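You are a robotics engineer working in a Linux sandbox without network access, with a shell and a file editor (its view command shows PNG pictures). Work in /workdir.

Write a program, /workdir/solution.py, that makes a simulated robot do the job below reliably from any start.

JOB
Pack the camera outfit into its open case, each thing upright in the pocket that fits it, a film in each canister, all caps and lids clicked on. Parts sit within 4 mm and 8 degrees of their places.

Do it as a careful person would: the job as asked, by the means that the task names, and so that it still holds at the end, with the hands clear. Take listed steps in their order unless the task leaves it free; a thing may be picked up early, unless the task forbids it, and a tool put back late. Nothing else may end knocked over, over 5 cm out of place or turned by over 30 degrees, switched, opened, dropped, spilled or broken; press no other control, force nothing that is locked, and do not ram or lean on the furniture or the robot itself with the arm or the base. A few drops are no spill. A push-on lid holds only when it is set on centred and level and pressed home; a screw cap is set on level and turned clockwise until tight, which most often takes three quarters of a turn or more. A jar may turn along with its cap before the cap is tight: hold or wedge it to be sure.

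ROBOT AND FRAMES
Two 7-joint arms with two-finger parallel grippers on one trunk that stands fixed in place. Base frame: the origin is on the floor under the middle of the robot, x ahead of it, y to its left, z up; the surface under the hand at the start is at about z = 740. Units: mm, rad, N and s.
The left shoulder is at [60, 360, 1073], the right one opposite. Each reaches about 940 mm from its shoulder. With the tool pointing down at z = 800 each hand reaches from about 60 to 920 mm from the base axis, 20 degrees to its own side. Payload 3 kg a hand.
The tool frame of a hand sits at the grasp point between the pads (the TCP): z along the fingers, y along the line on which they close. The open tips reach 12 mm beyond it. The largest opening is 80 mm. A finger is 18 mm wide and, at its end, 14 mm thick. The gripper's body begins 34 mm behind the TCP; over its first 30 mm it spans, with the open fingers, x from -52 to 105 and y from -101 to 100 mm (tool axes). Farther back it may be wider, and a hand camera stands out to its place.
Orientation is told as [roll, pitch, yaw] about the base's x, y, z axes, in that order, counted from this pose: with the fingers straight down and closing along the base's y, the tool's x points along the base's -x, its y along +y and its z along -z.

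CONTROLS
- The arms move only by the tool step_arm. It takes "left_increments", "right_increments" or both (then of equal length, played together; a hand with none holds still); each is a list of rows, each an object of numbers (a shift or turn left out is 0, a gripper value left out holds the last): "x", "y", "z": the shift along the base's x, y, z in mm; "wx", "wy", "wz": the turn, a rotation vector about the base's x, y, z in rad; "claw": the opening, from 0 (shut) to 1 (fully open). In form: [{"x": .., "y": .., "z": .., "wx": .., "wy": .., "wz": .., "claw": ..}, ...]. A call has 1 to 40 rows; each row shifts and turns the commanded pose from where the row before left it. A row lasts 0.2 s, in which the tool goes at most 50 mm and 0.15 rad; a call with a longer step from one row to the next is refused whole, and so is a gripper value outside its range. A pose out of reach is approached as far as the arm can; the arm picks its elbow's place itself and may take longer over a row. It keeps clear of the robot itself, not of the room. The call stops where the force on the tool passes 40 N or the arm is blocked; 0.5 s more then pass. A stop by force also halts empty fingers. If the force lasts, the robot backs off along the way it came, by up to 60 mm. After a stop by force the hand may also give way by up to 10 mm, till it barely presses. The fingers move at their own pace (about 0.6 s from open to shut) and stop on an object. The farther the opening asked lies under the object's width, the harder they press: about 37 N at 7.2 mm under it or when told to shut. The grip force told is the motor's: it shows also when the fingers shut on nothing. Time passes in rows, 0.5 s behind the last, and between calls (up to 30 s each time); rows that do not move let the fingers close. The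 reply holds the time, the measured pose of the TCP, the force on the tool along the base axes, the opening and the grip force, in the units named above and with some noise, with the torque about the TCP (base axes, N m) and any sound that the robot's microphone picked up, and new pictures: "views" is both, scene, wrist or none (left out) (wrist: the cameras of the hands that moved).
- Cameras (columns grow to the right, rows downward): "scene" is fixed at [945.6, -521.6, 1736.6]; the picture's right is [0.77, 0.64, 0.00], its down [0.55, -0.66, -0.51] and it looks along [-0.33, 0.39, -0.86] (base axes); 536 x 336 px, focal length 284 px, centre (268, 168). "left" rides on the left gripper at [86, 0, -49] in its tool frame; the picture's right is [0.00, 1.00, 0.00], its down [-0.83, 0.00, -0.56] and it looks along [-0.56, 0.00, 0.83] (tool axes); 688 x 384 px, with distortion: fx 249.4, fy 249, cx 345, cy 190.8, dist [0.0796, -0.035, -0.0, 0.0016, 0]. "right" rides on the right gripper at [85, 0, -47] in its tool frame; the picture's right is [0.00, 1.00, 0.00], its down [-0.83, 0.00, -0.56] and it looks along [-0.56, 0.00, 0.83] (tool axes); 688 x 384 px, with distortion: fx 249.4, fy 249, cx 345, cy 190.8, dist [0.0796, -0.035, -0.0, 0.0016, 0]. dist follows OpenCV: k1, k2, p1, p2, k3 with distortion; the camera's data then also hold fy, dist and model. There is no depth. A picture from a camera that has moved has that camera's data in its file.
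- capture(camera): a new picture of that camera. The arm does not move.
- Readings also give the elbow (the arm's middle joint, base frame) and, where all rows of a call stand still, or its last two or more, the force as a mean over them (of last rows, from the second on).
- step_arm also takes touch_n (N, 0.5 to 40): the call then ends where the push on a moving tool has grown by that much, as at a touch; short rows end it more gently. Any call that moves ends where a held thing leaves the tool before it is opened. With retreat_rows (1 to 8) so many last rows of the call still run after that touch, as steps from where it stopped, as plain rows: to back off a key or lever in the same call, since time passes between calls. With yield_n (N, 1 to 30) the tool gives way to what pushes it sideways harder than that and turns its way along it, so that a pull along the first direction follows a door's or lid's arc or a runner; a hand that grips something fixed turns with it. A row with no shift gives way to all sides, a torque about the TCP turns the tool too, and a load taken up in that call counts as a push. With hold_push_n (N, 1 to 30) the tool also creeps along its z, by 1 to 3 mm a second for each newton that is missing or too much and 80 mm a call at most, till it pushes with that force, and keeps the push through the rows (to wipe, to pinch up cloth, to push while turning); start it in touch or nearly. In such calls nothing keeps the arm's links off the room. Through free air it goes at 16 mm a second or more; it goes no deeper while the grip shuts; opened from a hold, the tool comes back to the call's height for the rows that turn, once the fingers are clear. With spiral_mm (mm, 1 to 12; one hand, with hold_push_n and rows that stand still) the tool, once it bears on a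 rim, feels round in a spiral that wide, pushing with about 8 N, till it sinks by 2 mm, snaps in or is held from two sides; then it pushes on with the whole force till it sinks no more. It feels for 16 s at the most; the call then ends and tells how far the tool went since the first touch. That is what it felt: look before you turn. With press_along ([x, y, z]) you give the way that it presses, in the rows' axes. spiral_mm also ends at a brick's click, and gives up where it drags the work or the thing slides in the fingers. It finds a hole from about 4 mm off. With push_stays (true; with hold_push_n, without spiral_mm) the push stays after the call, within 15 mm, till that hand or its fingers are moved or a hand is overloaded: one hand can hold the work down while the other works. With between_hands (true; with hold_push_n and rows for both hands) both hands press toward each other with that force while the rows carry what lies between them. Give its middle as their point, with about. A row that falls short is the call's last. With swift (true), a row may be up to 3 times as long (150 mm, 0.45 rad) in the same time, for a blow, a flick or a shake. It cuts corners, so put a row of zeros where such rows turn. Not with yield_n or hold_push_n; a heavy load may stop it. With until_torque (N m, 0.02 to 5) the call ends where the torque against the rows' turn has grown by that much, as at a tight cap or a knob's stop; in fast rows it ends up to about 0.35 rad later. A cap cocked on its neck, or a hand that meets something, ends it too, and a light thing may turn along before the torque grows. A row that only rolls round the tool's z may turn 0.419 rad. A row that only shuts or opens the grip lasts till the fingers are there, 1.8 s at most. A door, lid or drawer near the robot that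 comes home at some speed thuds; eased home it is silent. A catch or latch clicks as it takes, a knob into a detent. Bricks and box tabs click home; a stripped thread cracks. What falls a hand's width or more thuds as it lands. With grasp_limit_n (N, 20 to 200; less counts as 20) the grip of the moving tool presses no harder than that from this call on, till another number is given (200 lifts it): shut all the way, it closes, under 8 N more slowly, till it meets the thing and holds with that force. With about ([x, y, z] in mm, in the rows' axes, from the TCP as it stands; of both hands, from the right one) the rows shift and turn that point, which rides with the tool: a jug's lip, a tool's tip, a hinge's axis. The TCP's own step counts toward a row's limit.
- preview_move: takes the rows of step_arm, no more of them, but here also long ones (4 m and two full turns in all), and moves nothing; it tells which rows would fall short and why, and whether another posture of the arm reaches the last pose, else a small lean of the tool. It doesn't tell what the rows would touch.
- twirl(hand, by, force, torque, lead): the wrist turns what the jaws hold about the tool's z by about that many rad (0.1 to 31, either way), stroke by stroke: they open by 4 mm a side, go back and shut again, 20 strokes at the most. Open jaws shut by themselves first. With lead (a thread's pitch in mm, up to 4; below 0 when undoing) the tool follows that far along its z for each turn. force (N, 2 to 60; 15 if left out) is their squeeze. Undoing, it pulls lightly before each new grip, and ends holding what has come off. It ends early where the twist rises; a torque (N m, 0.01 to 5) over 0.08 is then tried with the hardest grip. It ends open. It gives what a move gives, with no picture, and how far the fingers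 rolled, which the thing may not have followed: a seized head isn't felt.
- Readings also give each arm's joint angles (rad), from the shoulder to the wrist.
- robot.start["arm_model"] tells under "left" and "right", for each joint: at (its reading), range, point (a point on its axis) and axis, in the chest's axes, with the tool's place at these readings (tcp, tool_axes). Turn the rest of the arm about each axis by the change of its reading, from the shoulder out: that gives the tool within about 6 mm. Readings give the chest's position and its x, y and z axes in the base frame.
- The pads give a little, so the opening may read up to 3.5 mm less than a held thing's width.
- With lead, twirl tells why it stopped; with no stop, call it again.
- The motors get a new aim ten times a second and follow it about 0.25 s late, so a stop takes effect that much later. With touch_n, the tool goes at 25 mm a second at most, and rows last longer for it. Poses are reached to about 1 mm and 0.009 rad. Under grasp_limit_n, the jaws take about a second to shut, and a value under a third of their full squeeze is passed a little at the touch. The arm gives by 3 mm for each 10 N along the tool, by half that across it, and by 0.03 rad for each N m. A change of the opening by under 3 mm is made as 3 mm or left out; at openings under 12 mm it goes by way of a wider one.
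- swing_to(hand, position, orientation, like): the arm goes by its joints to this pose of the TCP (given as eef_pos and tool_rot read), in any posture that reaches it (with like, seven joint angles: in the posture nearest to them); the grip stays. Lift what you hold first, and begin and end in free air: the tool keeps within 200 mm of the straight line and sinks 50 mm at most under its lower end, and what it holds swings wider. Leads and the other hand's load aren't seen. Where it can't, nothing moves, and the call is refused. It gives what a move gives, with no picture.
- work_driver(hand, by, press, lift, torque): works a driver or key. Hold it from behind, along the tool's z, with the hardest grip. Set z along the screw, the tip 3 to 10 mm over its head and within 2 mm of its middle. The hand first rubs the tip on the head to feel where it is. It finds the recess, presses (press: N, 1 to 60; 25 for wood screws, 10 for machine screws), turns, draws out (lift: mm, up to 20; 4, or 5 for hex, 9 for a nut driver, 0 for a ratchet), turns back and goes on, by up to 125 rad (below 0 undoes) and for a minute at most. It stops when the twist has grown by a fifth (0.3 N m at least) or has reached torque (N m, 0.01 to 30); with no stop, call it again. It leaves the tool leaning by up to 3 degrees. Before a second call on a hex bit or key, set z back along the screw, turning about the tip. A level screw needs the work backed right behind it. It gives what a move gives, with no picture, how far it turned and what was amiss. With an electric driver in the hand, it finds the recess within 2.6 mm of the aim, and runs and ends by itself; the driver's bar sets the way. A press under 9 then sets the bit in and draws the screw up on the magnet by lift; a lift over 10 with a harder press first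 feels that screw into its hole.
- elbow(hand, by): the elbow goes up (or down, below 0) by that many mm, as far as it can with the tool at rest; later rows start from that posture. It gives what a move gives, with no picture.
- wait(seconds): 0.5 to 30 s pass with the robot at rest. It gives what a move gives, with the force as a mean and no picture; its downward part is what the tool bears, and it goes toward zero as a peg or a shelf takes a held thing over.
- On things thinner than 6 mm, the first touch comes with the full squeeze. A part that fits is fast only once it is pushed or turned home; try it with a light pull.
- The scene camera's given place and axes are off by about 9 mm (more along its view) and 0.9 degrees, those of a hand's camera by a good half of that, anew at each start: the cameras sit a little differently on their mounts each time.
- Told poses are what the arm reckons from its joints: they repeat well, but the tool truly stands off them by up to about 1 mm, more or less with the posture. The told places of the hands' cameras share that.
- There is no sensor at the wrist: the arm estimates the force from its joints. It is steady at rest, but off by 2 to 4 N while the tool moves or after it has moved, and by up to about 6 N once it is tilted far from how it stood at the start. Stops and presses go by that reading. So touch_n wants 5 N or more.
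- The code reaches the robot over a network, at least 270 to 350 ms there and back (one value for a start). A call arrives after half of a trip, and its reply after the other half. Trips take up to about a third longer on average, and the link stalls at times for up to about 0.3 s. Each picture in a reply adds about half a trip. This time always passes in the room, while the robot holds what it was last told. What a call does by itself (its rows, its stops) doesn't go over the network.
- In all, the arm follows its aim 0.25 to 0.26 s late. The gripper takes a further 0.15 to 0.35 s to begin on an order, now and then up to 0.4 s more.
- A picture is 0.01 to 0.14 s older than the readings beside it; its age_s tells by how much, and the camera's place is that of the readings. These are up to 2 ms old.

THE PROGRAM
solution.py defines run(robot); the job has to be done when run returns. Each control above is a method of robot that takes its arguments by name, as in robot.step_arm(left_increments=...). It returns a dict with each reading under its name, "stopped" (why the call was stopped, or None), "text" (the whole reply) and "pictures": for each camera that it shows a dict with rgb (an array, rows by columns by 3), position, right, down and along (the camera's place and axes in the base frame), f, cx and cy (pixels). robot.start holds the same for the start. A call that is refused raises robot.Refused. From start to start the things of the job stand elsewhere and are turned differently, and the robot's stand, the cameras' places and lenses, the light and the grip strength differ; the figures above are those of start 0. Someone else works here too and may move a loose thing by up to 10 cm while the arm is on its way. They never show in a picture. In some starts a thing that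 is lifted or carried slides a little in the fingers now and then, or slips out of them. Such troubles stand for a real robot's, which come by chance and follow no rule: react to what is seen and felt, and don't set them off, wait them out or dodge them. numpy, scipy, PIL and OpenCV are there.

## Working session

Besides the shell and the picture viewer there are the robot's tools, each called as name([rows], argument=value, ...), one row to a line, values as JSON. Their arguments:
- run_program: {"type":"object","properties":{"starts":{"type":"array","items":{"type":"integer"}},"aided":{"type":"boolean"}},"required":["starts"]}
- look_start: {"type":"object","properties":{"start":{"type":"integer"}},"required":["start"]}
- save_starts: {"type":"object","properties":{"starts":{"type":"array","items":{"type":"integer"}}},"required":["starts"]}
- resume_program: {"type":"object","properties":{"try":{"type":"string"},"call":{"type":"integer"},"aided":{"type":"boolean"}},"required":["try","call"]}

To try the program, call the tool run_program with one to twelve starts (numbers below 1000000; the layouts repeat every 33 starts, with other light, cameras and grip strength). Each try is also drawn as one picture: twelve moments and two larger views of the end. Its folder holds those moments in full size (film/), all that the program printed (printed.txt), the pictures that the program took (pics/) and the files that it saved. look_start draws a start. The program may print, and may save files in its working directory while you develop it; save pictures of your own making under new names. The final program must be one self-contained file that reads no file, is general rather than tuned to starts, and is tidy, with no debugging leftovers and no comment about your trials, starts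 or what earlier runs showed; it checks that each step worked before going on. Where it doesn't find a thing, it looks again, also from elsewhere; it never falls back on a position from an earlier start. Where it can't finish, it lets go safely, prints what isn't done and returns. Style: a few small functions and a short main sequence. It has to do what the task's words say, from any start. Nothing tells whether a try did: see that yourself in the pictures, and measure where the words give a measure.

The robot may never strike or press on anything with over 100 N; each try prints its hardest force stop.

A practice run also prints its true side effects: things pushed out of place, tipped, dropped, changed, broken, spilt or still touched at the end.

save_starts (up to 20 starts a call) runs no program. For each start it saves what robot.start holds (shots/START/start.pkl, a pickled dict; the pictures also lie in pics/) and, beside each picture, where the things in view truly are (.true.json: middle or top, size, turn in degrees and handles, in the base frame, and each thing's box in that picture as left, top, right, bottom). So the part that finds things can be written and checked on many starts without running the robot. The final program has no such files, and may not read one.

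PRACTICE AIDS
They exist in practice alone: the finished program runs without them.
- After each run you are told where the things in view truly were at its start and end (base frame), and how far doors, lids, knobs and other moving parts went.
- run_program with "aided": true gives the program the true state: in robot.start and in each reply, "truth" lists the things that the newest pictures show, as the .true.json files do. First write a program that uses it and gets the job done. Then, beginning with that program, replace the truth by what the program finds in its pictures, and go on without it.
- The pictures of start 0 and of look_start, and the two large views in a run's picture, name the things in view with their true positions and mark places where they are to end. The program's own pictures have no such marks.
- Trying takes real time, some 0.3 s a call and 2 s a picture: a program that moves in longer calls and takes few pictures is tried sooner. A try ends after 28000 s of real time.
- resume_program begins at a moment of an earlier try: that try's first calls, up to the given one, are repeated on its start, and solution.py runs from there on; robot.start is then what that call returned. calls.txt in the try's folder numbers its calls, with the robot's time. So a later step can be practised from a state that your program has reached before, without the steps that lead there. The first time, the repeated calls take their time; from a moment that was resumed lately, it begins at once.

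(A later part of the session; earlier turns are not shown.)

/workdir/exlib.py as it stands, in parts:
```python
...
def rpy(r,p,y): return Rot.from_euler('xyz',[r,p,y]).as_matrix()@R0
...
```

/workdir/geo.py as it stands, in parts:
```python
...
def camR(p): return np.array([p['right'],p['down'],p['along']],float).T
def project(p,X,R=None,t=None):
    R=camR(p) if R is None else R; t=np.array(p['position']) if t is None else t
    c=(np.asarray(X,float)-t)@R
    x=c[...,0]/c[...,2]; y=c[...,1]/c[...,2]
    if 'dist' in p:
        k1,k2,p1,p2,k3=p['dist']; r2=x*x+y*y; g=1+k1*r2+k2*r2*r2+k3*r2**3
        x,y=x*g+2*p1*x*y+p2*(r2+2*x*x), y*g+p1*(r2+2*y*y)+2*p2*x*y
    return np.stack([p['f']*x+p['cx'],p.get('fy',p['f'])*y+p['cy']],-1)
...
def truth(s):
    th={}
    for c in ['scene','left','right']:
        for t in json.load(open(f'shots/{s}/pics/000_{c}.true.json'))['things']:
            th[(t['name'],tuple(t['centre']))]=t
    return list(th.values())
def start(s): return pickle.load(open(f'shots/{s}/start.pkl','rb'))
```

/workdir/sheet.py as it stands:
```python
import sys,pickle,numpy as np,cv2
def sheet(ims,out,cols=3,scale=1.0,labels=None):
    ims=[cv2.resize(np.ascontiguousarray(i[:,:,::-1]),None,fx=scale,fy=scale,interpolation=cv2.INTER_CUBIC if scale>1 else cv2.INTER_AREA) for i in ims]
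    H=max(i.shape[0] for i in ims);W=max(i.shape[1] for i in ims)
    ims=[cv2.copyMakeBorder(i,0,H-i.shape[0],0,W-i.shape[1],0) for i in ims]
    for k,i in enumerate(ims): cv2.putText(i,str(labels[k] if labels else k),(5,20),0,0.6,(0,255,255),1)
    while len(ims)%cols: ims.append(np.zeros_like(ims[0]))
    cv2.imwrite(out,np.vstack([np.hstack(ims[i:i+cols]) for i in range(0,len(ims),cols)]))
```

View /workdir/view/a.png

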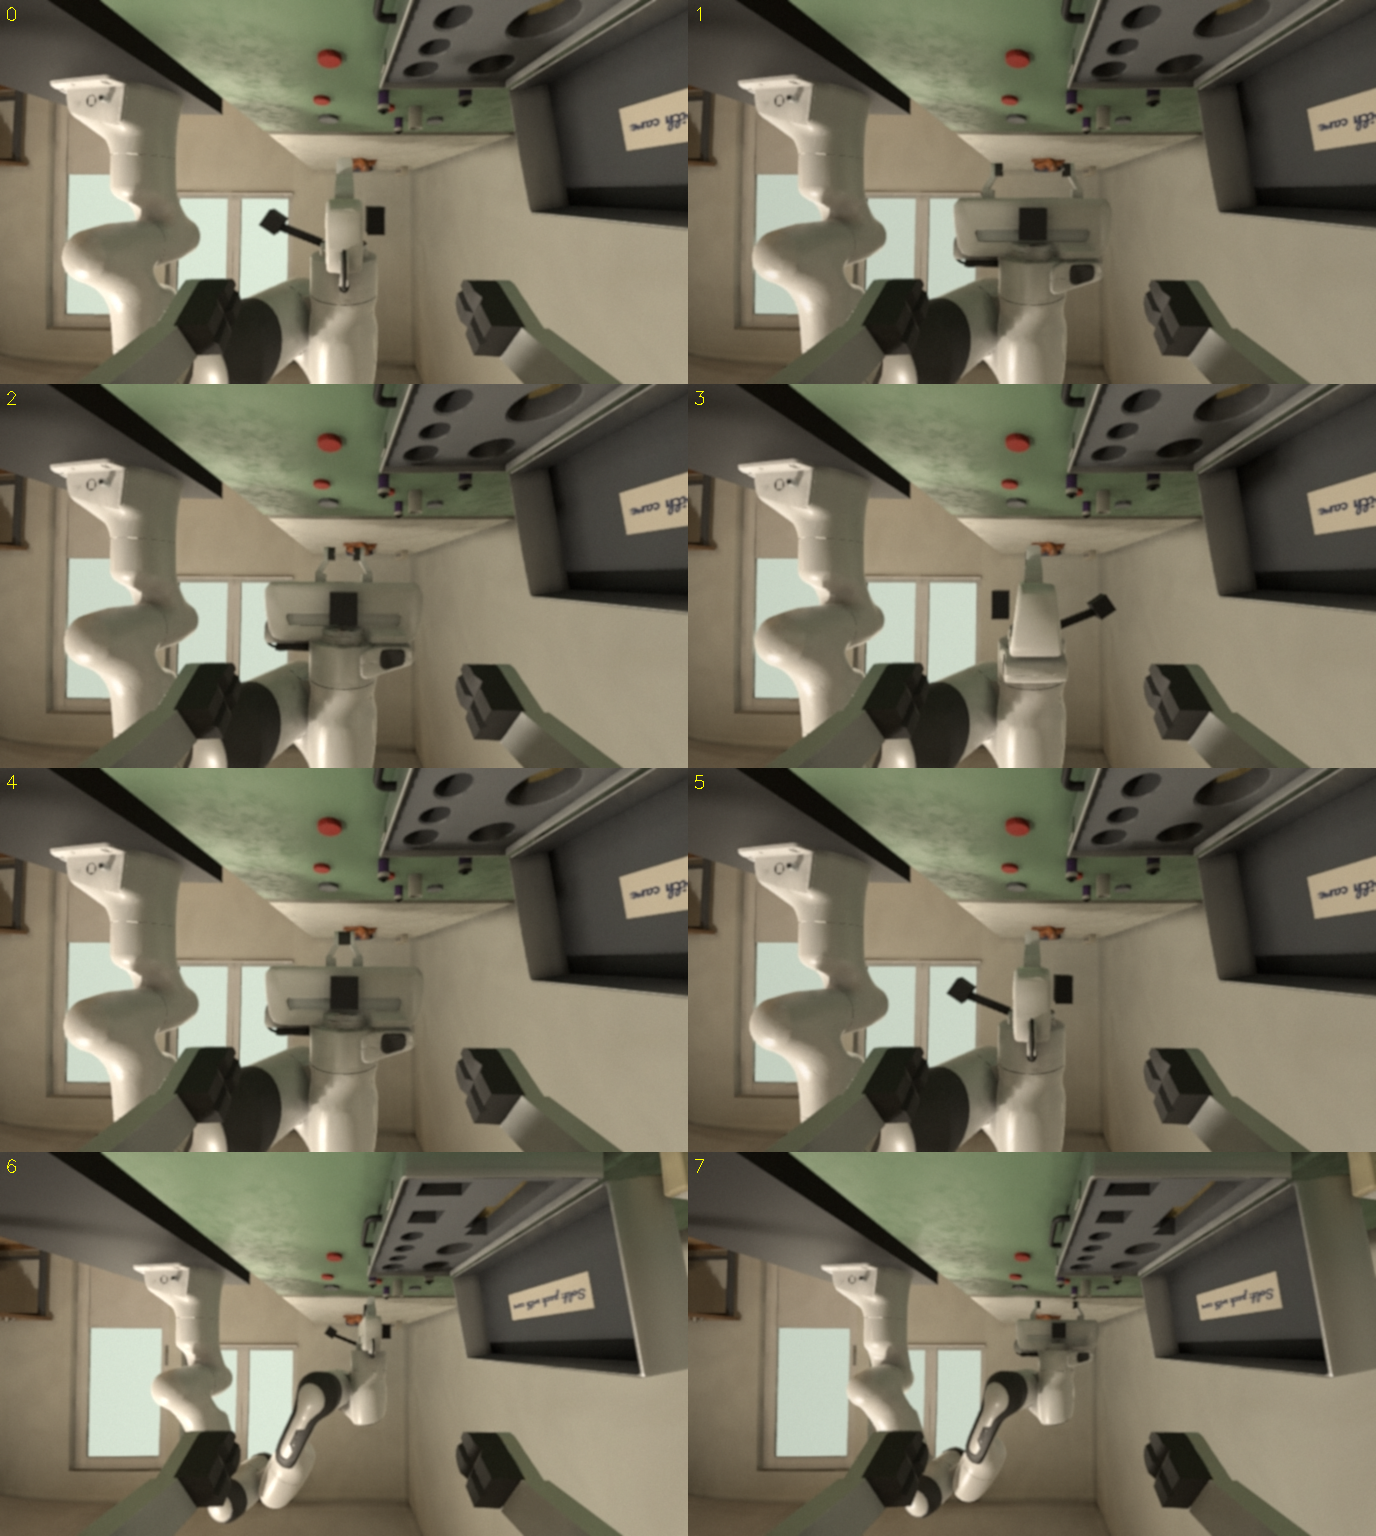

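View /workdir/runs/009_start0/film.png

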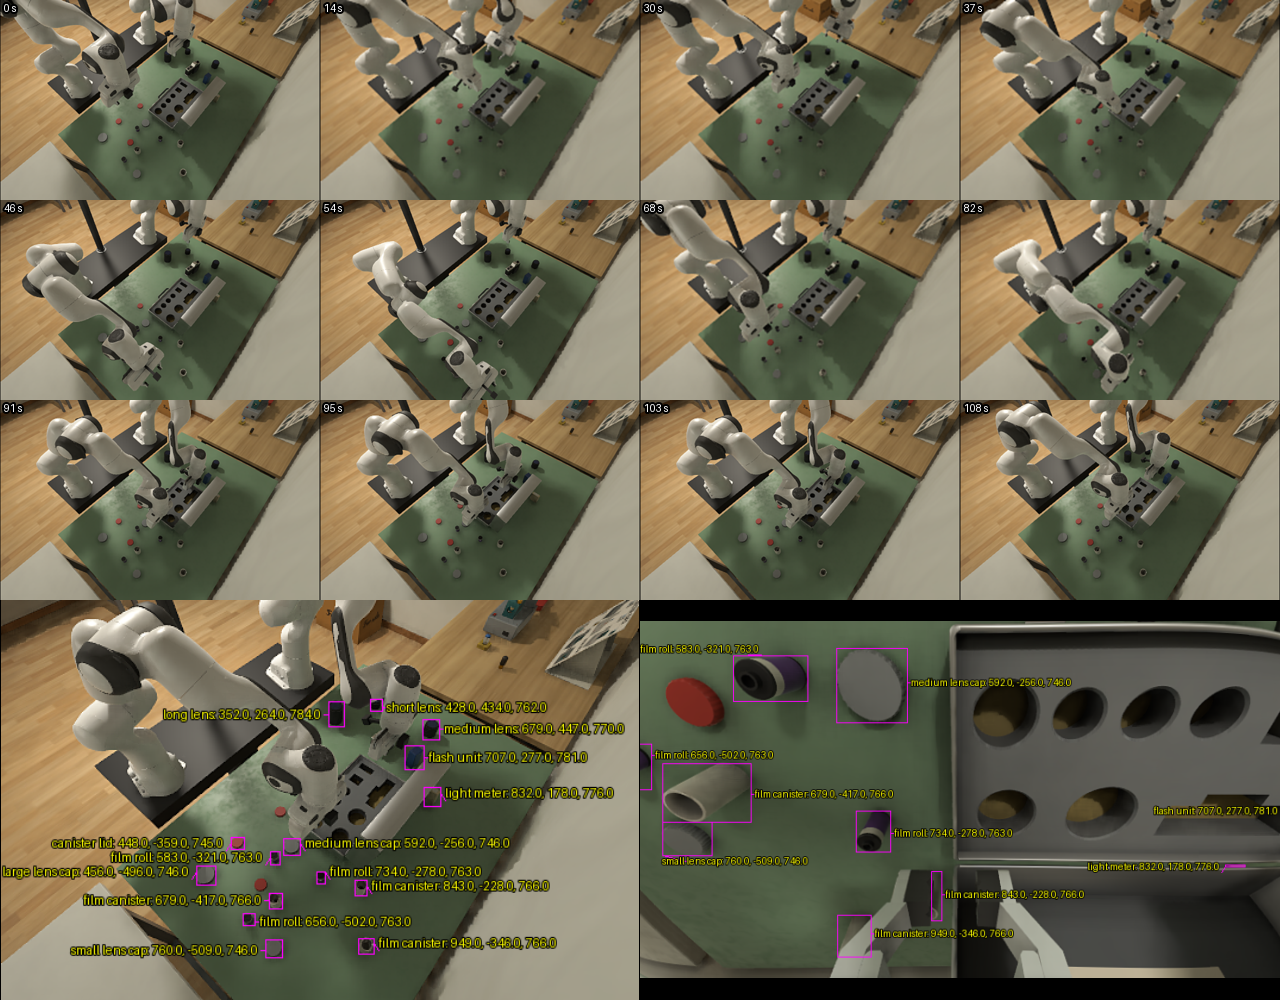

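```bash
cd /workdir && cat > hs.py <<'E'
from geo import *
from exlib import rpy
from sheet import sheet
from scipy.spatial.transform import Rotation as Rot
x=np.load('x_a.npy')
L=[d for d in pickle.load(open('runs/009_start0/log.pkl','rb')) if d['tag']=='hand']
def pl(d,ax,ur,vr,s=0.5,off=0):
    p=d['pictures']['left'];R=camR(p);t=p['position']+R@x[:3];R=R@Rot.from_rotvec(x[3:6]*.01).as_matrix()
    o=np.array(d['right_eef_pos']);T=rpy(*d['right_tool_rot'])
    U,V=np.meshgrid(np.arange(*ur,s),np.arange(*vr,s))
    P=o+U[...,None]*T[:,ax]+V[...,None]*T[:,2]+off*T[:,1-ax]
    uv=project(p,P,R,t).astype(np.float32)
    im=np.clip(cv2.remap(p['rgb'],uv[...,0],uv[...,1],cv2.INTER_CUBIC)*1.3,0,255).astype(np.uint8)
    for a in range(ur[0],ur[1],10):
        for b in range(vr[0],vr[1],10):
            cv2.circle(im,(int((a-ur[0])/s),int((b-vr[0])/s)),1,(255,255,0) if a%50==0 and b%50==0 else (255,0,255),-1)
    return im
ims=[pl(L[0],0,(-130,130),(-260,30)),pl(L[1],1,(-130,130),(-260,30)),pl(L[2],1,(-130,130),(-260,30)),pl(L[3],0,(-130,130),(-260,30)),pl(L[4],1,(-130,130),(-260,30)),pl(L[5],0,(-130,130),(-260,30))]
sheet(ims,'view/a.png',cols=3)
E
python hs.py
```

```text
(no output)
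```

View /workdir/view/a.png

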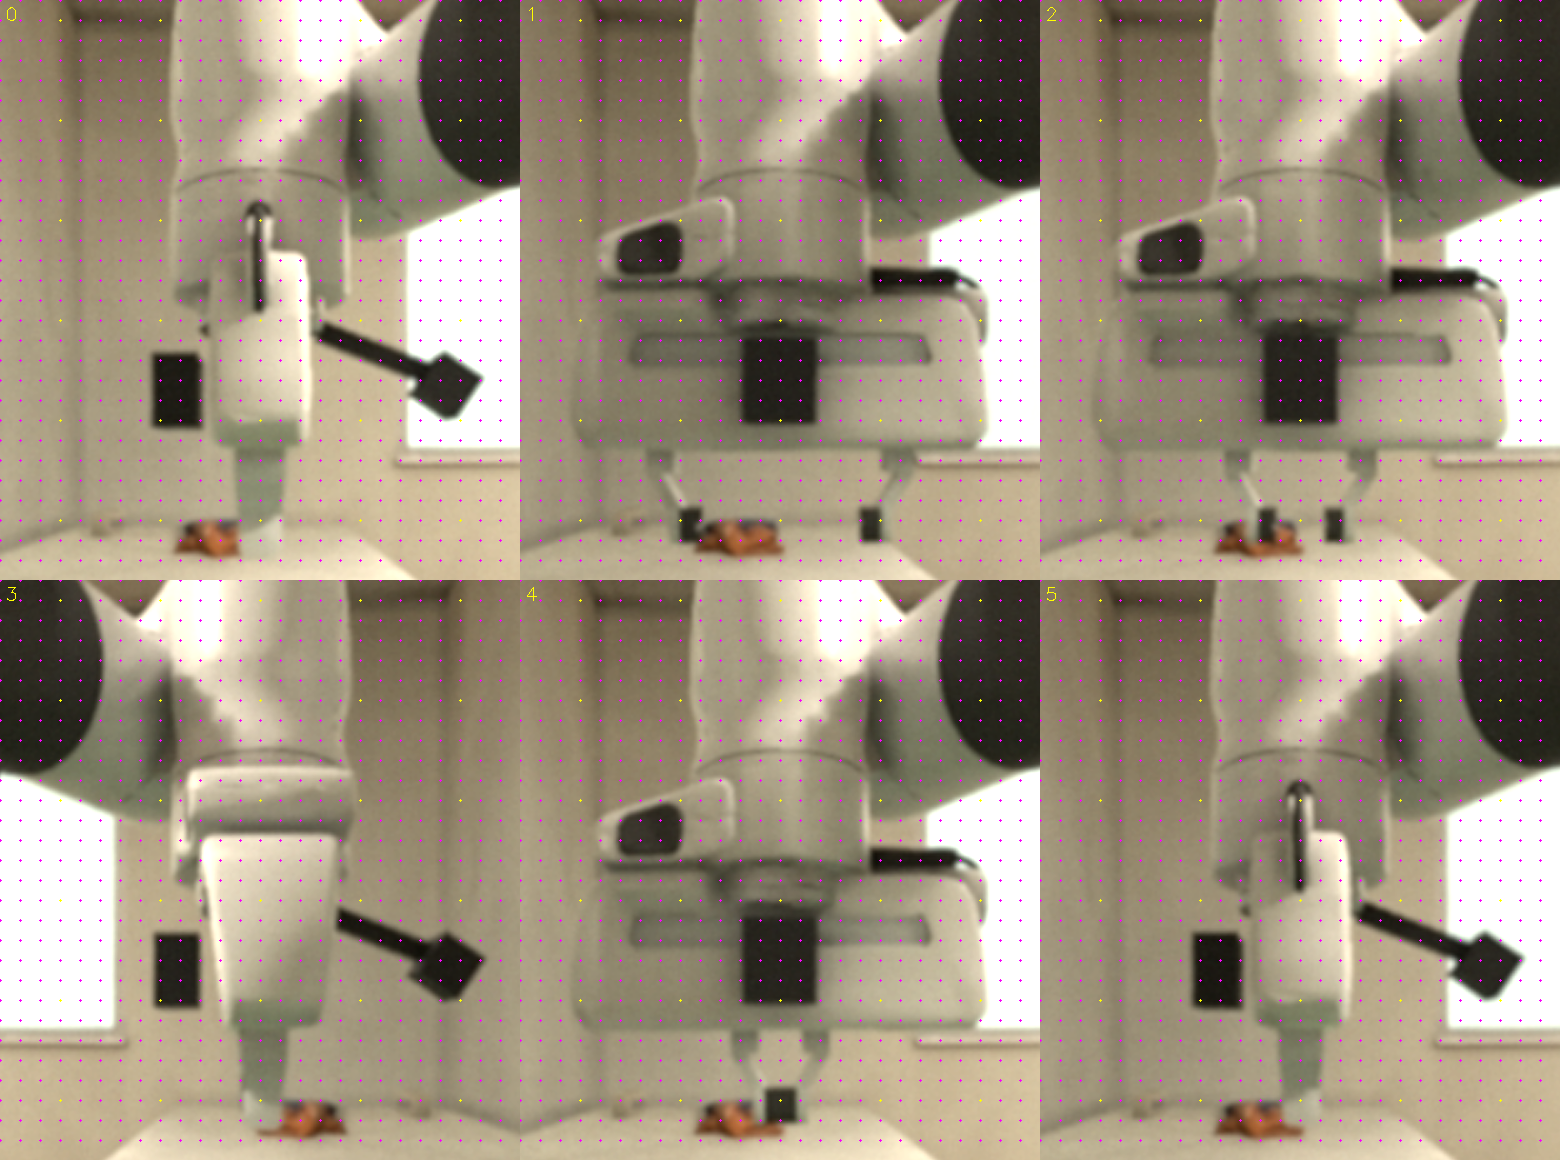

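```bash
cd /workdir && python - <<'E'
from geo import *
import collections
d=start(0)
for j in d['arm_model']['left']['joints'] if 'joints' in d['arm_model']['left'] else []: print(j)
print({k:v for k,v in d['arm_model']['left'].items() if k!='joints'})
print(d.keys()); print({k:(v if k!='rgb' else 0) for k,v in d['pictures']['left'].items()})
far=collections.defaultdict(list)
for s in range(33):
    for t in truth(s):
        c=t['centre']; far[t['name']].append(round(min(np.hypot(c[0]-60,c[1]-360),np.hypot(c[0]-60,c[1]+360))))
for k,v in far.items(): print(k,sorted(v)[-8:],sorted(v)[:2])
print(truth(0)[0])
print([ (np.round(start(s)['left_eef_pos']).tolist(),np.round(start(s)['right_eef_pos']).tolist()) for s in range(0,33,4)])
print([start(s)['chest position'] for s in range(0,33,4)])
E
```

```text
{'at': [0.35605, -0.04381, 0.09006, 2.16648, 0.00524, 1.0184, 0.44122], 'range': [[-2.86234, 2.86234], [-1.72788, 1.72788], [-2.86234, 2.86234], [0.10472, 3.03687], [-2.86234, 2.86234], [-0.57596, 3.12414], [-3.64774, 2.07694]], 'point': [[60.0, 360.0, 0.0], [60.0, 360.0, 0.0], [47.0, 364.8, 315.7], [121.4, 329.3, 319.3], [455.6, 170.0, 188.1], [455.6, 170.0, 188.1], [535.1, 132.2, 81.2]], 'axis': [[0.0, 0.0, -1.0], [0.3485, 0.9373, 0.0], [0.0411, -0.0153, -0.999], [0.4314, 0.9022, 0.0039], [-0.769, 0.3654, 0.5245], [0.4289, 0.9034, -0.0005], [0.0, 0.0006, 1.0]], 'slides': [False, False, False, False, False, False, False], 'tcp': [535.1, 132.2, -18.8], 'tool_axes': [[-1.0, 0.002, 0.0], [0.002, 1.0, -0.0006], [0.0, -0.0006, -1.0]]}
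dict_keys(['stopped', 'text', 'time_s', 'left_eef_pos', 'left_tool_rot', 'left_wrist_force', 'left_moment', 'left_width', 'left_finger_force', 'left_joint angles', 'left_elbow', 'right_eef_pos', 'right_tool_rot', 'right_wrist_force', 'right_moment', 'right_width', 'right_finger_force', 'right_joint angles', 'right_elbow', 'chest position', 'chest axes', 'pictures', 'arm_model'])
{'position': array([ 448.8,  131.6, 1103. ]), 'right': array([ 2.3e-03,  1.0e+00, -9.0e-04]), 'down': array([ 0.8279, -0.0014,  0.5608]), 'along': array([ 0.5608, -0.002 , -0.8279]), 'f': 249.4, 'cx': 345.0, 'cy': 190.8, 'fy': 249.0, 'dist': array([ 0.0796, -0.035 , -0.    ,  0.0016,  0.    ]), 'model': 'radial', 'age_s': 0.035, 'rgb': 0}
film camera [660, 665, 666, 671, 710, 735, 761, 804] [370, 372]
light meter [780, 793, 800, 831, 839, 855, 871, 884] [359, 373]
flash unit [801, 830, 841, 842, 843, 849, 850, 894] [361, 369]
short lens [645, 646, 661, 701, 729, 734, 839, 894] [355, 367]
medium lens [647, 671, 695, 748, 758, 761, 774, 781] [310, 381]
long lens [822, 824, 833, 861, 869, 869, 877, 880] [307, 379]
film canister [857, 871, 884, 889, 892, 892, 893, 898] [343, 349]
film roll [845, 855, 858, 868, 875, 879, 884, 889] [333, 344]
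small lens cap [698, 716, 725, 782, 800, 809, 844, 877] [306, 324]
medium lens cap [656, 660, 707, 719, 765, 766, 825, 876] [345, 368]
large lens cap [578, 599, 631, 649, 673, 757, 774, 795] [333, 337]
canister lid [798, 799, 801, 816, 820, 824, 833, 863] [371, 378]
{'name': 'film camera', 'centre': [574.0, 295.0, 783.0], 'size': [128.0, 46.0, 86.0], 'yaw': 81.0, 'tilt': 0, 'foot_top_z': [740.0, 826.0], 'box': [691, 104, 743, 157]}
[([535.0, 132.0, 1054.0], [536.0, -308.0, 1070.0]), ([583.0, 194.0, 1054.0], [518.0, -229.0, 1066.0]), ([610.0, 226.0, 1021.0], [524.0, -214.0, 1016.0]), ([504.0, 195.0, 1041.0], [509.0, -302.0, 1034.0]), ([542.0, 203.0, 1052.0], [475.0, -199.0, 1027.0]), ([567.0, 291.0, 1037.0], [595.0, -190.0, 1092.0]), ([621.0, 159.0, 1065.0], [554.0, -241.0, 1016.0]), ([624.0, 221.0, 1080.0], [482.0, -247.0, 1056.0]), ([552.0, 202.0, 1003.0], [524.0, -331.0, 1073.0])]
[[-0.1, -0.1, 1073.1], [0.1, -0.0, 1073.1], [-0.1, -0.2, 1073.1], [0.0, -0.1, 1072.9], [-0.0, 0.0, 1072.9], [-0.1, 0.0, 1072.9], [0.1, -0.2, 1073.0], [0.1, 0.1, 1073.0], [0.0, 0.1, 1073.0]]
```

```bash
cd /workdir && cat > collect.py <<'E'
import numpy as np, pickle, cv2, time
from scipy.spatial.transform import Rotation as Rot
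def rot(q): return Rot.from_euler('xyz',q[3:]).as_matrix()@np.diag([-1.,1,-1])
def project(p,X):
    c=(X-np.array(p['position']))@np.array([p['right'],p['down'],p['along']]).T
    x=c[...,0]/c[...,2]; y=c[...,1]/c[...,2]
    if 'dist' in p:
        k1,k2,p1,p2,k3=p['dist']; r2=x*x+y*y; g=1+k1*r2+k2*r2*r2+k3*r2**3
        x,y=x*g+2*p1*x*y+p2*(r2+2*x*x), y*g+p1*(r2+2*y*y)+2*p2*x*y
    return np.stack([p['f']*x+p['cx'],p.get('fy',p['f'])*y+p['cy']],-1)
def ortho(p,z,x0,x1,y0,y1,s=1.0):
    X,Y=np.meshgrid(np.arange(x1,x0,-s),np.arange(y1,y0,-s),indexing='ij')
    uv=project(p,np.stack([X,Y,np.full_like(X,z)],-1)).astype(np.float32)
    return cv2.remap(p['rgb'],uv[...,0],uv[...,1],cv2.INTER_CUBIC)
ROUND=[(44,-36,30),(44,-125,27),(-48,18,17.5),(-48,-32,17.5),(-48,-82,17.5),(-48,-136,23.5)]
RECT=[(50,88,18,65),(26,76,6,28),(-48,140,27,12),(-48,80,21,17)]
def templ(sc,s=2.):
    X,Y=np.meshgrid(np.arange(88,-88.1,-s),np.arange(164,-164.1,-s),indexing='ij');x=X/sc;y=Y/sc
    m=np.ones_like(X)
    for a,b,r in ROUND: m[np.hypot(x-a,y-b)<r]=0
    for a,b,u,v in RECT: m[(abs(x-a)<u)&(abs(y-b)<v)]=0
    return cv2.GaussianBlur(m.astype(np.float32),(0,0),1)
def find(pics):
    r=[]
    for c,p in pics.items():
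        im=ortho(p,780,400,950,-500,500,2.)[:,:,2].astype(np.float32)
        for sc in (.96,1,1.04):
            m=cv2.minMaxLoc(cv2.matchTemplate(im,templ(sc),cv2.TM_CCOEFF_NORMED))
            xy=np.array([950-2*m[3][1]-88,500-2*m[3][0]-164]);o=np.array(p['position'][:2])
            r.append((m[1],c,o+(xy-o)/sc))
    return max(r,key=lambda a:a[0])
def run(robot):
    log=[dict(robot.start,tag='start',hand='left')]; st={'last':robot.start}
    aim={h:np.r_[robot.start[h+'_eef_pos'],robot.start[h+'_tool_rot']] for h in('left','right')}
    def go(h,x,y,z,yaw,tilt,tag=None,claw=None):
        q=np.array([x,y,z,0,tilt,yaw],float);a=aim[h];n=int(max(1,np.ceil(np.linalg.norm((q-a)[:3])/45),np.ceil(np.linalg.norm((q-a)[3:])/.14)))
        P=np.linspace(a,q,n+1)
        rows=[dict(zip(['x','y','z','wx','wy','wz'],map(float,np.r_[v[:3]-u[:3],Rot.from_matrix(rot(v)@rot(u).T).as_rotvec()]))) for u,v in zip(P,P[1:])]
        if claw is not None: rows[0]['claw']=claw
        if tag: rows.append({'x':0})
        d=robot.step_arm(**{h+'_increments':rows},**({'views':'wrist'} if tag else {}))
        aim[h]=q
        print(tag,h,d['time_s'],q.round(2),(np.array(d[h+'_eef_pos'])-q[:3]).round(1),d[h+'_joint angles'],d['stopped'],flush=True)
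        log.append(dict(d,tag=tag,hand=h,aim=q))
    b=find(robot.start['pictures']);print(b);cx,cy=b[2]
    go('right',330,-540,1060,0,0)
    for h,s in(('left',1),('right',-1)):
        go(h,cx-60,cy,1030,0,0)
        for dx,dy,z,yaw,t in((-20,0,960,0,0),(-20,60,880,0,.45),(-20,-60,880,0,.45),(-60,0,900,0,-.35),(-30,0,900,s*1.1,0),(-30,0,900,-s*1.1,0),(-30,0,900,-s*2.0,.3)):
            go(h,cx+dx,cy+dy,z,yaw,t,'case')
        go(h,cx-60,cy,1030,-s*1.,0)
        for x,y,z,yaw,t in((480,130,1020,0,.4),(480,480,1000,0,.4),(700,480,1020,0,.3),(700,230,1020,0,.3),(780,520,1020,-1.57,.3),(900,480,1020,-3,.6),(900,220,1030,-3.3,.6),(860,50,1030,-3.5,.6),(600,350,1020,-3.14,.3)):
            go(h,x,s*y,z,s*yaw,t,'survey')
        go(h,330,s*540,1060,0,0)
    pickle.dump(log,open('log.pkl','wb'))
E
cp collect.py solution.py
```

```text
(no output)
```

run_program(starts=[1,7,15,20], aided=true)

```text
start 1: the program ran to its end; ended at 112 s after 39 calls; force stops 0; side effects: none; picture: runs/010_start1/film.png
truly, at the start (base frame, mm): film camera middle [635.0, 498.0, 783.0], turned 129.0 degrees; light meter middle [756.0, 599.0, 776.0], turned -151.0 degrees; flash unit middle [848.0, 404.0, 781.0], turned -25.0 degrees; short lens middle [704.0, 376.0, 762.0], turned -83.0 degrees; medium lens middle [438.0, 209.0, 770.0], turned -173.0 degrees; long lens middle [934.0, 460.0, 784.0], turned -140.0 degrees; film canister middle [530.0, -259.0, 766.0], turned 153.0 degrees; film roll middle [805.0, -262.0, 763.0], turned -141.0 degrees; film canister middle [694.0, -342.0, 766.0], turned -174.0 degrees; film roll middle [834.0, -198.0, 763.0], turned -169.0 degrees; film canister middle [753.0, -391.0, 766.0], turned 146.0 degrees;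 film roll middle [541.0, -67.0, 763.0], turned -165.0 degrees; small lens cap middle [587.0, -174.0, 746.0], turned 68.0 degrees; medium lens cap middle [444.0, -349.0, 746.0], turned -78.0 degrees; large lens cap middle [443.0, -258.0, 746.0], turned -119.0 degrees; canister lid middle [895.0, -141.0, 745.0], turned -86.0 degrees
truly, at the end (base frame, mm): film camera middle [635.0, 498.0, 783.0], turned 129.0 degrees; light meter middle [756.0, 599.0, 776.0], turned -151.0 degrees; flash unit middle [848.0, 404.0, 781.0], turned -25.0 degrees; short lens middle [704.0, 376.0, 762.0], turned -83.0 degrees; medium lens middle [438.0, 209.0, 770.0], turned -173.0 degrees; long lens middle [934.0, 460.0, 784.0], turned -140.0 degrees; film canister middle [530.0, -259.0, 766.0], turned 153.0 degrees; film roll middle [805.0, -262.0, 763.0], turned -141.0 degrees; film canister middle [694.0, -342.0, 766.0], turned -174.0 degrees; film canister middle [753.0, -391.0, 766.0], turned 146.0 degrees; film roll middle [541.0, -67.0, 763.0], turned -165.0 degrees; small lens cap middle [587.0, -174.0, 746.0], turned 68.0 degrees; medium lens cap middle [444.0, -349.0, 746.0], turned -78.0 degrees; large lens cap middle [443.0, -258.0, 746.0], turned -119.0 degrees; canister lid middle [896.0, -285.0, 745.0], turned -54.0 degrees; canister lid middle [687.0, -138.0, 745.0], turned -166.0 degrees
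 0.567, -0.225, 1.494, 0.738] None
case right 67.7 [6.6755e+02 7.5290e+01 8.8000e+02 0.0000e+00 4.5000e-01 0.0000e+00] [ -0.2 -50.6  65.4] [0.323, 0.724, 0.321, 1.349, -0.182, 1.168, 0.651] None
case right 70.2 [ 6.2755e+02  1.3529e+02  9.0000e+02  0.0000e+00 -3.5000e-01  0.0000e+00] [ -0.9 -50.7  64.9] [0.738, 0.478, -0.054, 1.826, -1.058, 0.482, 1.576] None
case right 73.2 [657.55 135.29 900.     0.     0.    -1.1 ] [ -1.3 -50.3  64.7] [0.73, 0.81, -0.003, 1.131, -0.37, 1.318, 1.944] None
case right 77.6 [657.55 135.29 900.     0.     0.     1.1 ] [ -1.2 -50.8  64.8] [0.052, 0.681, 0.67, 1.648, -0.354, 0.628, -0.307] None
case right 80.3 [6.5755e+02 1.3529e+02 9.0000e+02 0.0000e+00 3.0000e-01 2.0000e+00] [ -0.5 -50.5  65.6] [0.134, 0.86, 0.744, 1.265, -0.503, 1.194, -1.138] None
None right 83.0 [6.2755e+02 1.3529e+02 1.0300e+03 0.0000e+00 0.0000e+00 1.0000e+00] [ -1.2 -50.7  64.3] [-0.009, 0.445, 0.766, 1.658, -0.25, 0.805, -0.206] None
survey right 85.7 [ 4.80e+02 -1.30e+02  1.02e+03  0.00e+00  4.00e-01  0.00e+00] [ -1.1 -50.4  65.1] [-0.202, -0.328, 0.56, 2.327, 0.204, 1.122, 0.237] None
survey right 88.7 [ 4.8e+02 -4.8e+02  1.0e+03  0.0e+00  4.0e-01  0.0e+00] [ -0.8 -51.5  64.8] [-0.485, -0.262, 0.094, 2.367, 0.019, 1.061, -0.407] None
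survey right 90.9 [ 7.00e+02 -4.80e+02  1.02e+03  0.00e+00  3.00e-01  0.00e+00] [ -1.  -51.1  64.6] [-0.394, 0.302, 0.145, 1.651, -0.026, 1.122, -0.25] None
survey right 93.3 [ 7.00e+02 -2.30e+02  1.02e+03  0.00e+00  3.00e-01  0.00e+00] [ -0.9 -50.4  64.7] [-0.173, 0.253, 0.332, 1.733, -0.105, 1.096, 0.187] None
survey right 97.0 [ 7.80e+02 -5.20e+02  1.02e+03  0.00e+00  3.00e-01  1.57e+00] [ -1.4 -52.3  64.1] [-0.497, 0.778, 0.363, 0.911, -0.182, 1.508, -1.792] None
survey right 98.6 [ 9.00e+02 -4.80e+02  1.02e+03  0.00e+00  6.00e-01  3.00e+00] [-93.7 -81.9  64.8] [-0.354, 1.019, 0.318, 0.464, -0.271, 1.677, -2.11] None
survey right 101.4 [ 9.00e+02 -2.20e+02  1.03e+03  0.00e+00  6.00e-01  3.30e+00] [-94.8 -82.3  64.4] [-0.161, 0.752, 0.436, 0.949, -0.295, 1.494, -2.007] None
survey right 103.4 [ 8.60e+02 -5.00e+01  1.03e+03  0.00e+00  6.00e-01  3.50e+00] [-94.4 -81.8  64.7] [0.031, 0.733, 0.494, 0.998, -0.323, 1.485, -1.951] None
survey right 106.6 [ 6.00e+02 -3.50e+02  1.02e+03  0.00e+00  3.00e-01  3.14e+00] [-94.8 -81.6  65.4] [-0.476, -0.124, 0.321, 2.124, -0.005, 1.433, -2.203] None
None right 112.2 [ 330. -540. 1060.    0.    0.    0.] [-93.6 -83.2  63.9] [-1.293, -0.946, 0.017, 2.813, 0.648, 1.166, -0.408] None

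start 7: the program ran to its end; ended at 110 s after 39 calls; force stops 0; side effects: none; picture: runs/010_start7/film.png
truly, at the start (base frame, mm): film camera middle [670.0, 494.0, 783.0], turned 89.0 degrees; light meter middle [802.0, 334.0, 776.0], turned -169.0 degrees; flash unit middle [782.0, 540.0, 781.0], turned -158.0 degrees; short lens middle [719.0, 311.0, 762.0], turned -85.0 degrees; medium lens middle [441.0, 461.0, 770.0], turned 120.0 degrees; long lens middle [916.0, 211.0, 784.0], turned 26.0 degrees; film canister middle [431.0, 62.0, 766.0], turned -1.0 degrees; film roll middle [913.0, -306.0, 763.0], turned -71.0 degrees; film canister middle [595.0, -421.0, 766.0], turned -105.0 degrees; film roll middle [877.0, -48.0, 763.0], turned 93.0 degrees; film canister middle [540.0, -186.0, 766.0], turned -104.0 degrees; film roll middle [753.0, -320.0, 763.0], turned 90.0 degrees; small lens cap middle [503.0, -263.0, 746.0], turned -90.0 degrees; medium lens cap middle [532.0, -343.0, 746.0], turned -163.0 degrees; large lens cap middle [629.0, -332.0, 746.0], turned 119.0 degrees; canister lid middle [852.0, -318.0, 745.0], turned -104.0 degrees
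truly, at the end (base frame, mm): film camera middle [670.0, 494.0, 783.0], turned 89.0 degrees; light meter middle [802.0, 334.0, 776.0], turned -169.0 degrees; flash unit middle [782.0, 540.0, 781.0], turned -158.0 degrees; short lens middle [719.0, 311.0, 762.0], turned -85.0 degrees; medium lens middle [441.0, 461.0, 770.0], turned 120.0 degrees; long lens middle [916.0, 211.0, 784.0], turned 26.0 degrees; film canister middle [431.0, 62.0, 766.0], turned -1.0 degrees; film roll middle [913.0, -306.0, 763.0], turned -71.0 degrees; film canister middle [595.0, -421.0, 766.0], turned -105.0 degrees; film roll middle [877.0, -48.0, 763.0], turned 93.0 degrees; film canister middle [540.0, -186.0, 766.0], turned -104.0 degrees; film roll middle [753.0, -320.0, 763.0], turned 90.0 degrees; small lens cap middle [503.0, -263.0, 746.0], turned -90.0 degrees; medium lens cap middle [532.0, -343.0, 746.0], turned -163.0 degrees; large lens cap middle [629.0, -332.0, 746.0], turned 119.0 degrees; canister lid middle [852.0, -318.0, 745.0], turned -104.0 degrees
00e+00 4.50e-01 0.00e+00] [ -0.8 -13.5  17.3] [0.531, 1.285, 0.374, 0.447, -0.138, 1.712, 0.689] None
case right 64.0 [6.38e+02 6.00e+00 8.80e+02 0.00e+00 4.50e-01 0.00e+00] [ -0.5 -13.8  17.6] [0.274, 0.805, 0.323, 1.319, -0.054, 1.351, 0.557] None
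case right 66.3 [ 5.98e+02  6.60e+01  9.00e+02  0.00e+00 -3.50e-01  0.00e+00] [ -0.8 -13.3  17.8] [0.644, 0.463, 0.024, 1.941, -0.67, 0.463, 1.232] None
case right 69.3 [628.   66.  900.    0.    0.   -1.1] [ -1.1 -13.9  17.1] [0.632, 0.639, 0.021, 1.541, -0.131, 0.984, 1.824] None
case right 73.6 [628.   66.  900.    0.    0.    1.1] [ -0.7 -13.4  17.7] [0.234, 0.642, 0.459, 1.648, -0.302, 0.84, -0.307] None
case right 76.2 [6.28e+02 6.60e+01 9.00e+02 0.00e+00 3.00e-01 2.00e+00] [ -0.4 -13.7  17.4] [0.271, 0.737, 0.527, 1.477, -0.599, 1.138, -1.021] None
None right 79.5 [5.98e+02 6.60e+01 1.03e+03 0.00e+00 0.00e+00 1.00e+00] [ -1.1 -14.1  16.2] [0.192, 0.41, 0.532, 1.66, -0.202, 1.037, -0.229] None
survey right 82.8 [ 4.80e+02 -1.30e+02  1.02e+03  0.00e+00  4.00e-01  0.00e+00] [ -1.6 -14.1  17.4] [0.049, -0.038, 0.377, 2.161, 0.141, 1.292, 0.363] None
survey right 85.7 [ 4.8e+02 -4.8e+02  1.0e+03  0.0e+00  4.0e-01  0.0e+00] [ -2.1 -13.9  17.2] [-0.265, -0.094, -0.012, 2.283, -0.086, 1.243, -0.241] None
survey right 87.9 [ 7.00e+02 -4.80e+02  1.02e+03  0.00e+00  3.00e-01  0.00e+00] [ -1.  -13.3  17.7] [-0.211, 0.478, 0.019, 1.452, -0.047, 1.41, -0.18] None
survey right 90.4 [ 7.00e+02 -2.30e+02  1.02e+03  0.00e+00  3.00e-01  0.00e+00] [ -1.6 -13.7  17.6] [0.031, 0.469, 0.175, 1.475, -0.04, 1.401, 0.206] None
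survey right 93.9 [ 7.80e+02 -5.20e+02  1.02e+03  0.00e+00  3.00e-01  1.57e+00] [ -1.1 -14.6  17.5] [-0.344, 0.641, 0.22, 1.255, -0.351, 1.243, -1.63] None
survey right 97.3 [ 9.00e+02 -4.80e+02  1.02e+03  0.00e+00  6.00e-01  3.00e+00] [ -1.2 -15.4  17.6] [-0.473, 0.866, 0.504, 1.108, -0.492, 0.763, -2.951] None
survey right 99.7 [ 9.00e+02 -2.20e+02  1.03e+03  0.00e+00  6.00e-01  3.30e+00] [ -1.2 -14.7  18. ] [-0.197, 0.864, 0.564, 1.107, -0.553, 0.787, -2.918] None
survey right 101.7 [ 8.60e+02 -5.00e+01  1.03e+03  0.00e+00  6.00e-01  3.50e+00] [ -1.5 -14.2  17.9] [-0.016, 0.904, 0.634, 1.065, -0.632, 0.826, -2.885] None
survey right 104.6 [ 6.00e+02 -3.50e+02  1.02e+03  0.00e+00  3.00e-01  3.14e+00] [ -1.5 -14.4  18. ] [-0.777, -0.108, 0.761, 2.311, 0.12, 0.709, -3.236] None
None right 110.2 [ 330. -540. 1060.    0.    0.    0.] [ -1.  -15.5  17. ] [-1.325, -0.897, 0.586, 2.716, 0.565, 1.22, -1.11] None

start 15: the program ran to its end; ended at 110 s after 39 calls; force stops 0; side effects: none; picture: runs/010_start15/film.png
truly, at the start (base frame, mm): film camera middle [677.0, 305.0, 783.0], turned 57.0 degrees; light meter middle [892.0, 60.0, 776.0], turned -67.0 degrees; flash unit middle [562.0, 229.0, 781.0], turned -180.0 degrees; short lens middle [452.0, 306.0, 762.0], turned -76.0 degrees; medium lens middle [410.0, 207.0, 770.0], turned -3.0 degrees; long lens middle [828.0, 366.0, 784.0], turned 43.0 degrees; film canister middle [783.0, -251.0, 766.0], turned 49.0 degrees; film roll middle [655.0, -487.0, 763.0], turned 170.0 degrees; film canister middle [952.0, -311.0, 766.0], turned -31.0 degrees; film roll middle [907.0, -126.0, 763.0], turned 51.0 degrees; film canister middle [701.0, -359.0, 766.0], turned -61.0 degrees; film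 roll middle [878.0, -178.0, 763.0], turned 146.0 degrees; small lens cap middle [573.0, -498.0, 746.0], turned 46.0 degrees; medium lens cap middle [465.0, -219.0, 746.0], turned -145.0 degrees; large lens cap middle [424.0, -383.0, 746.0], turned 6.0 degrees; canister lid middle [693.0, -282.0, 745.0], turned -3.0 degrees
truly, at the end (base frame, mm): film camera middle [677.0, 305.0, 783.0], turned 57.0 degrees; light meter middle [892.0, 60.0, 776.0], turned -67.0 degrees; flash unit middle [562.0, 229.0, 781.0], turned -180.0 degrees; short lens middle [452.0, 306.0, 762.0], turned -76.0 degrees; medium lens middle [410.0, 207.0, 770.0], turned -3.0 degrees; long lens middle [828.0, 366.0, 784.0], turned 43.0 degrees; film canister middle [783.0, -251.0, 766.0], turned 49.0 degrees; film roll middle [655.0, -487.0, 763.0], turned 170.0 degrees; film canister middle [952.0, -311.0, 766.0], turned -31.0 degrees; film roll middle [907.0, -126.0, 763.0], turned 51.0 degrees; film canister middle [701.0, -359.0, 766.0], turned -61.0 degrees; film roll middle [878.0, -178.0, 763.0], turned 146.0 degrees; small lens cap middle [573.0, -498.0, 746.0], turned 46.0 degrees; medium lens cap middle [465.0, -219.0, 746.0], turned -145.0 degrees; large lens cap middle [424.0, -383.0, 746.0], turned 6.0 degrees; canister lid middle [693.0, -282.0, 745.0], turned -3.0 degrees
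0.642] None
case right 62.3 [6.2e+02 4.0e+01 8.8e+02 0.0e+00 4.5e-01 0.0e+00] [-1.1  0.3  0.2] [0.351, 0.942, 0.333, 1.126, -0.023, 1.478, 0.607] None
case right 64.2 [ 6.2e+02 -8.0e+01  8.8e+02  0.0e+00  4.5e-01  0.0e+00] [-1.3 -0.5  0.4] [0.175, 0.723, 0.304, 1.503, -0.014, 1.347, 0.452] None
case right 66.6 [ 5.8e+02 -2.0e+01  9.0e+02  0.0e+00 -3.5e-01  0.0e+00] [-0.5  0.   0.1] [0.504, 0.367, 0.072, 2.135, -0.564, 0.396, 1.059] None
case right 69.6 [610.  -20.  900.    0.    0.   -1.1] [-1.  -0.1  0.2] [0.499, 0.494, 0.059, 1.838, -0.038, 0.81, 1.682] None
case right 74.0 [610.  -20.  900.    0.    0.    1.1] [-0.9  0.1  0. ] [0.134, 0.545, 0.463, 1.831, -0.312, 0.833, -0.353] None
case right 76.6 [ 6.1e+02 -2.0e+01  9.0e+02  0.0e+00  3.0e-01  2.0e+00] [-1.4  0.1 -0.3] [0.204, 0.585, 0.478, 1.758, -0.656, 1.023, -0.988] None
None right 79.2 [ 5.80e+02 -2.00e+01  1.03e+03  0.00e+00  0.00e+00  1.00e+00] [-1.1 -0.4 -0.5] [0.122, 0.284, 0.499, 1.843, -0.154, 1.052, -0.319] None
survey right 81.9 [ 4.80e+02 -1.30e+02  1.02e+03  0.00e+00  4.00e-01  0.00e+00] [-2.  -0.8  0.4] [0.063, 0.063, 0.379, 2.091, 0.148, 1.36, 0.387] None
survey right 84.8 [ 4.8e+02 -4.8e+02  1.0e+03  0.0e+00  4.0e-01  0.0e+00] [-1.4 -0.4 -0.1] [-0.26, -0.017, 0.019, 2.238, -0.098, 1.314, -0.199] None
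survey right 87.2 [ 7.00e+02 -4.80e+02  1.02e+03  0.00e+00  3.00e-01  0.00e+00] [-2.2 -0.5  0.3] [-0.239, 0.553, 0.091, 1.374, -0.093, 1.513, -0.134] None
survey right 89.7 [ 7.00e+02 -2.30e+02  1.02e+03  0.00e+00  3.00e-01  0.00e+00] [-2.1 -0.5 -0.2] [0.037, 0.565, 0.197, 1.363, -0.042, 1.513, 0.23] None
survey right 93.3 [ 7.80e+02 -5.20e+02  1.02e+03  0.00e+00  3.00e-01  1.57e+00] [-1.2 -0.7 -0.1] [-0.314, 0.634, 0.227, 1.319, -0.468, 1.199, -1.532] None
survey right 96.7 [ 9.00e+02 -4.80e+02  1.02e+03  0.00e+00  6.00e-01  3.00e+00] [-1.2 -1.5  0. ] [-0.511, 0.846, 0.531, 1.246, -0.62, 0.574, -2.833] None
survey right 99.2 [ 9.00e+02 -2.20e+02  1.03e+03  0.00e+00  6.00e-01  3.30e+00] [-1.1 -1.2  0.2] [-0.232, 0.866, 0.592, 1.213, -0.67, 0.618, -2.813] None
survey right 101.2 [ 8.60e+02 -5.00e+01  1.03e+03  0.00e+00  6.00e-01  3.50e+00] [-1.3 -1.2  0. ] [-0.044, 0.909, 0.649, 1.161, -0.738, 0.656, -2.791] None
survey right 104.3 [ 6.00e+02 -3.50e+02  1.02e+03  0.00e+00  3.00e-01  3.14e+00] [-0.7 -1.   0.5] [-0.864, -0.124, 0.885, 2.4, 0.178, 0.524, -3.248] None
None right 109.8 [ 330. -540. 1060.    0.    0.    0.] [-0.5 -1.7 -0.1] [-1.417, -0.948, 0.731, 2.709, 0.6, 1.29, -1.124] None

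start 20: the program ran to its end; ended at 116 s after 39 calls; force stops 0; side effects: none; picture: runs/010_start20/film.png
truly, at the start (base frame, mm): film camera middle [626.0, 385.0, 783.0], turned 37.0 degrees; light meter middle [630.0, 548.0, 776.0], turned 134.0 degrees; flash unit middle [737.0, 425.0, 781.0], turned 87.0 degrees; short lens middle [483.0, 485.0, 762.0], turned -4.0 degrees; medium lens middle [479.0, 341.0, 770.0], turned -35.0 degrees; long lens middle [831.0, 515.0, 784.0], turned -127.0 degrees; film canister middle [895.0, -46.0, 766.0], turned 106.0 degrees; film roll middle [610.0, -428.0, 763.0], turned 80.0 degrees; film canister middle [819.0, -291.0, 766.0], turned 174.0 degrees; film roll middle [619.0, -208.0, 763.0], turned -50.0 degrees; film canister middle [668.0, -355.0, 766.0], turned -146.0 degrees; film roll middle [470.0, -116.0, 763.0], turned 95.0 degrees; small lens cap middle [879.0, -158.0, 746.0], turned 42.0 degrees; medium lens cap middle [697.0, -498.0, 746.0], turned -159.0 degrees; large lens cap middle [725.0, -257.0, 746.0], turned 108.0 degrees; canister lid middle [538.0, -499.0, 745.0], turned 36.0 degrees
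truly, at the end (base frame, mm): film camera middle [626.0, 385.0, 783.0], turned 37.0 degrees; light meter middle [630.0, 548.0, 776.0], turned 134.0 degrees; flash unit middle [737.0, 425.0, 781.0], turned 87.0 degrees; short lens middle [483.0, 485.0, 762.0], turned -4.0 degrees; medium lens middle [479.0, 341.0, 770.0], turned -35.0 degrees; long lens middle [831.0, 515.0, 784.0], turned -127.0 degrees; film canister middle [895.0, -46.0, 766.0], turned 106.0 degrees; film roll middle [610.0, -428.0, 763.0], turned 80.0 degrees; film canister middle [819.0, -291.0, 766.0], turned 174.0 degrees; film roll middle [619.0, -208.0, 763.0], turned -50.0 degrees; film canister middle [668.0, -355.0, 766.0], turned -146.0 degrees; film roll middle [470.0, -116.0, 763.0], turned 95.0 degrees; small lens cap middle [879.0, -158.0, 746.0], turned 42.0 degrees; medium lens cap middle [697.0, -498.0, 746.0], turned -159.0 degrees; large lens cap middle [725.0, -257.0, 746.0], turned 108.0 degrees; canister lid middle [538.0, -499.0, 745.0], turned 36.0 degrees
ne
case right 66.2 [6.18e+02 9.20e+01 8.80e+02 0.00e+00 4.50e-01 0.00e+00] [-0.3  0.7  0.7] [0.459, 1.112, 0.325, 0.813, -0.017, 1.604, 0.663] None
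case right 68.2 [ 6.18e+02 -2.80e+01  8.80e+02  0.00e+00  4.50e-01  0.00e+00] [-0.6  0.8  0.9] [0.255, 0.799, 0.307, 1.372, 0.0, 1.393, 0.517] None
case right 70.6 [ 5.78e+02  3.20e+01  9.00e+02  0.00e+00 -3.50e-01  0.00e+00] [-0.5  0.9  0.4] [0.597, 0.436, 0.063, 2.014, -0.536, 0.469, 1.108] None
case right 73.6 [608.   32.  900.    0.    0.   -1.1] [-0.6  0.9  0.6] [0.585, 0.571, 0.044, 1.707, -0.031, 0.862, 1.742] None
case right 78.1 [608.   32.  900.    0.    0.    1.1] [-0.4  0.9  0.8] [0.265, 0.616, 0.415, 1.696, -0.307, 0.894, -0.295] None
case right 80.7 [6.08e+02 3.20e+01 9.00e+02 0.00e+00 3.00e-01 2.00e+00] [-1.1  1.1  0.7] [0.335, 0.668, 0.436, 1.602, -0.632, 1.1, -0.963] None
None right 83.3 [5.78e+02 3.20e+01 1.03e+03 0.00e+00 0.00e+00 1.00e+00] [-1.1  0.5 -0.2] [0.26, 0.372, 0.447, 1.714, -0.18, 1.096, -0.234] None
survey right 86.0 [ 4.80e+02 -1.30e+02  1.02e+03  0.00e+00  4.00e-01  0.00e+00] [-1.2  0.7  0.4] [0.14, 0.065, 0.304, 2.086, 0.154, 1.361, 0.387] None
survey right 89.0 [ 4.8e+02 -4.8e+02  1.0e+03  0.0e+00  4.0e-01  0.0e+00] [-0.7  0.4  0.7] [-0.188, -0.017, -0.049, 2.236, -0.096, 1.316, -0.195] None
survey right 91.3 [ 7.00e+02 -4.80e+02  1.02e+03  0.00e+00  3.00e-01  0.00e+00] [-0.8  0.7  0.4] [-0.188, 0.562, 0.026, 1.354, -0.061, 1.527, -0.152] None
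survey right 93.9 [ 7.00e+02 -2.30e+02  1.02e+03  0.00e+00  3.00e-01  0.00e+00] [-1.   1.2  0.6] [0.084, 0.569, 0.138, 1.349, -0.016, 1.522, 0.211] None
survey right 97.5 [ 7.80e+02 -5.20e+02  1.02e+03  0.00e+00  3.00e-01  1.57e+00] [0.2 0.3 0.1] [-0.274, 0.639, 0.175, 1.304, -0.433, 1.204, -1.55] None
survey right 101.0 [ 9.00e+02 -4.80e+02  1.02e+03  0.00e+00  6.00e-01  3.00e+00] [-0.7  0.6  0.4] [-0.485, 0.836, 0.492, 1.25, -0.578, 0.562, -2.85] None
survey right 103.5 [ 9.00e+02 -2.20e+02  1.03e+03  0.00e+00  6.00e-01  3.30e+00] [-0.1  0.4  0.2] [-0.204, 0.857, 0.552, 1.21, -0.641, 0.611, -2.817] None
survey right 106.3 [ 8.60e+02 -5.00e+01  1.03e+03  0.00e+00  6.00e-01  3.50e+00] [-0.4 -1.2  1. ] [-0.007, 0.892, 0.585, 1.161, -0.677, 0.639, -2.81] None
survey right 110.3 [ 6.00e+02 -3.50e+02  1.02e+03  0.00e+00  3.00e-01  3.14e+00] [-0.8  0.   0.9] [-0.733, -0.11, 0.756, 2.402, 0.141, 0.522, -3.227] None
None right 115.9 [ 330. -540. 1060.    0.    0.    0.] [ 0.5 -0.7  0. ] [-1.344, -0.899, 0.675, 2.714, 0.546, 1.257, -1.066] None
```

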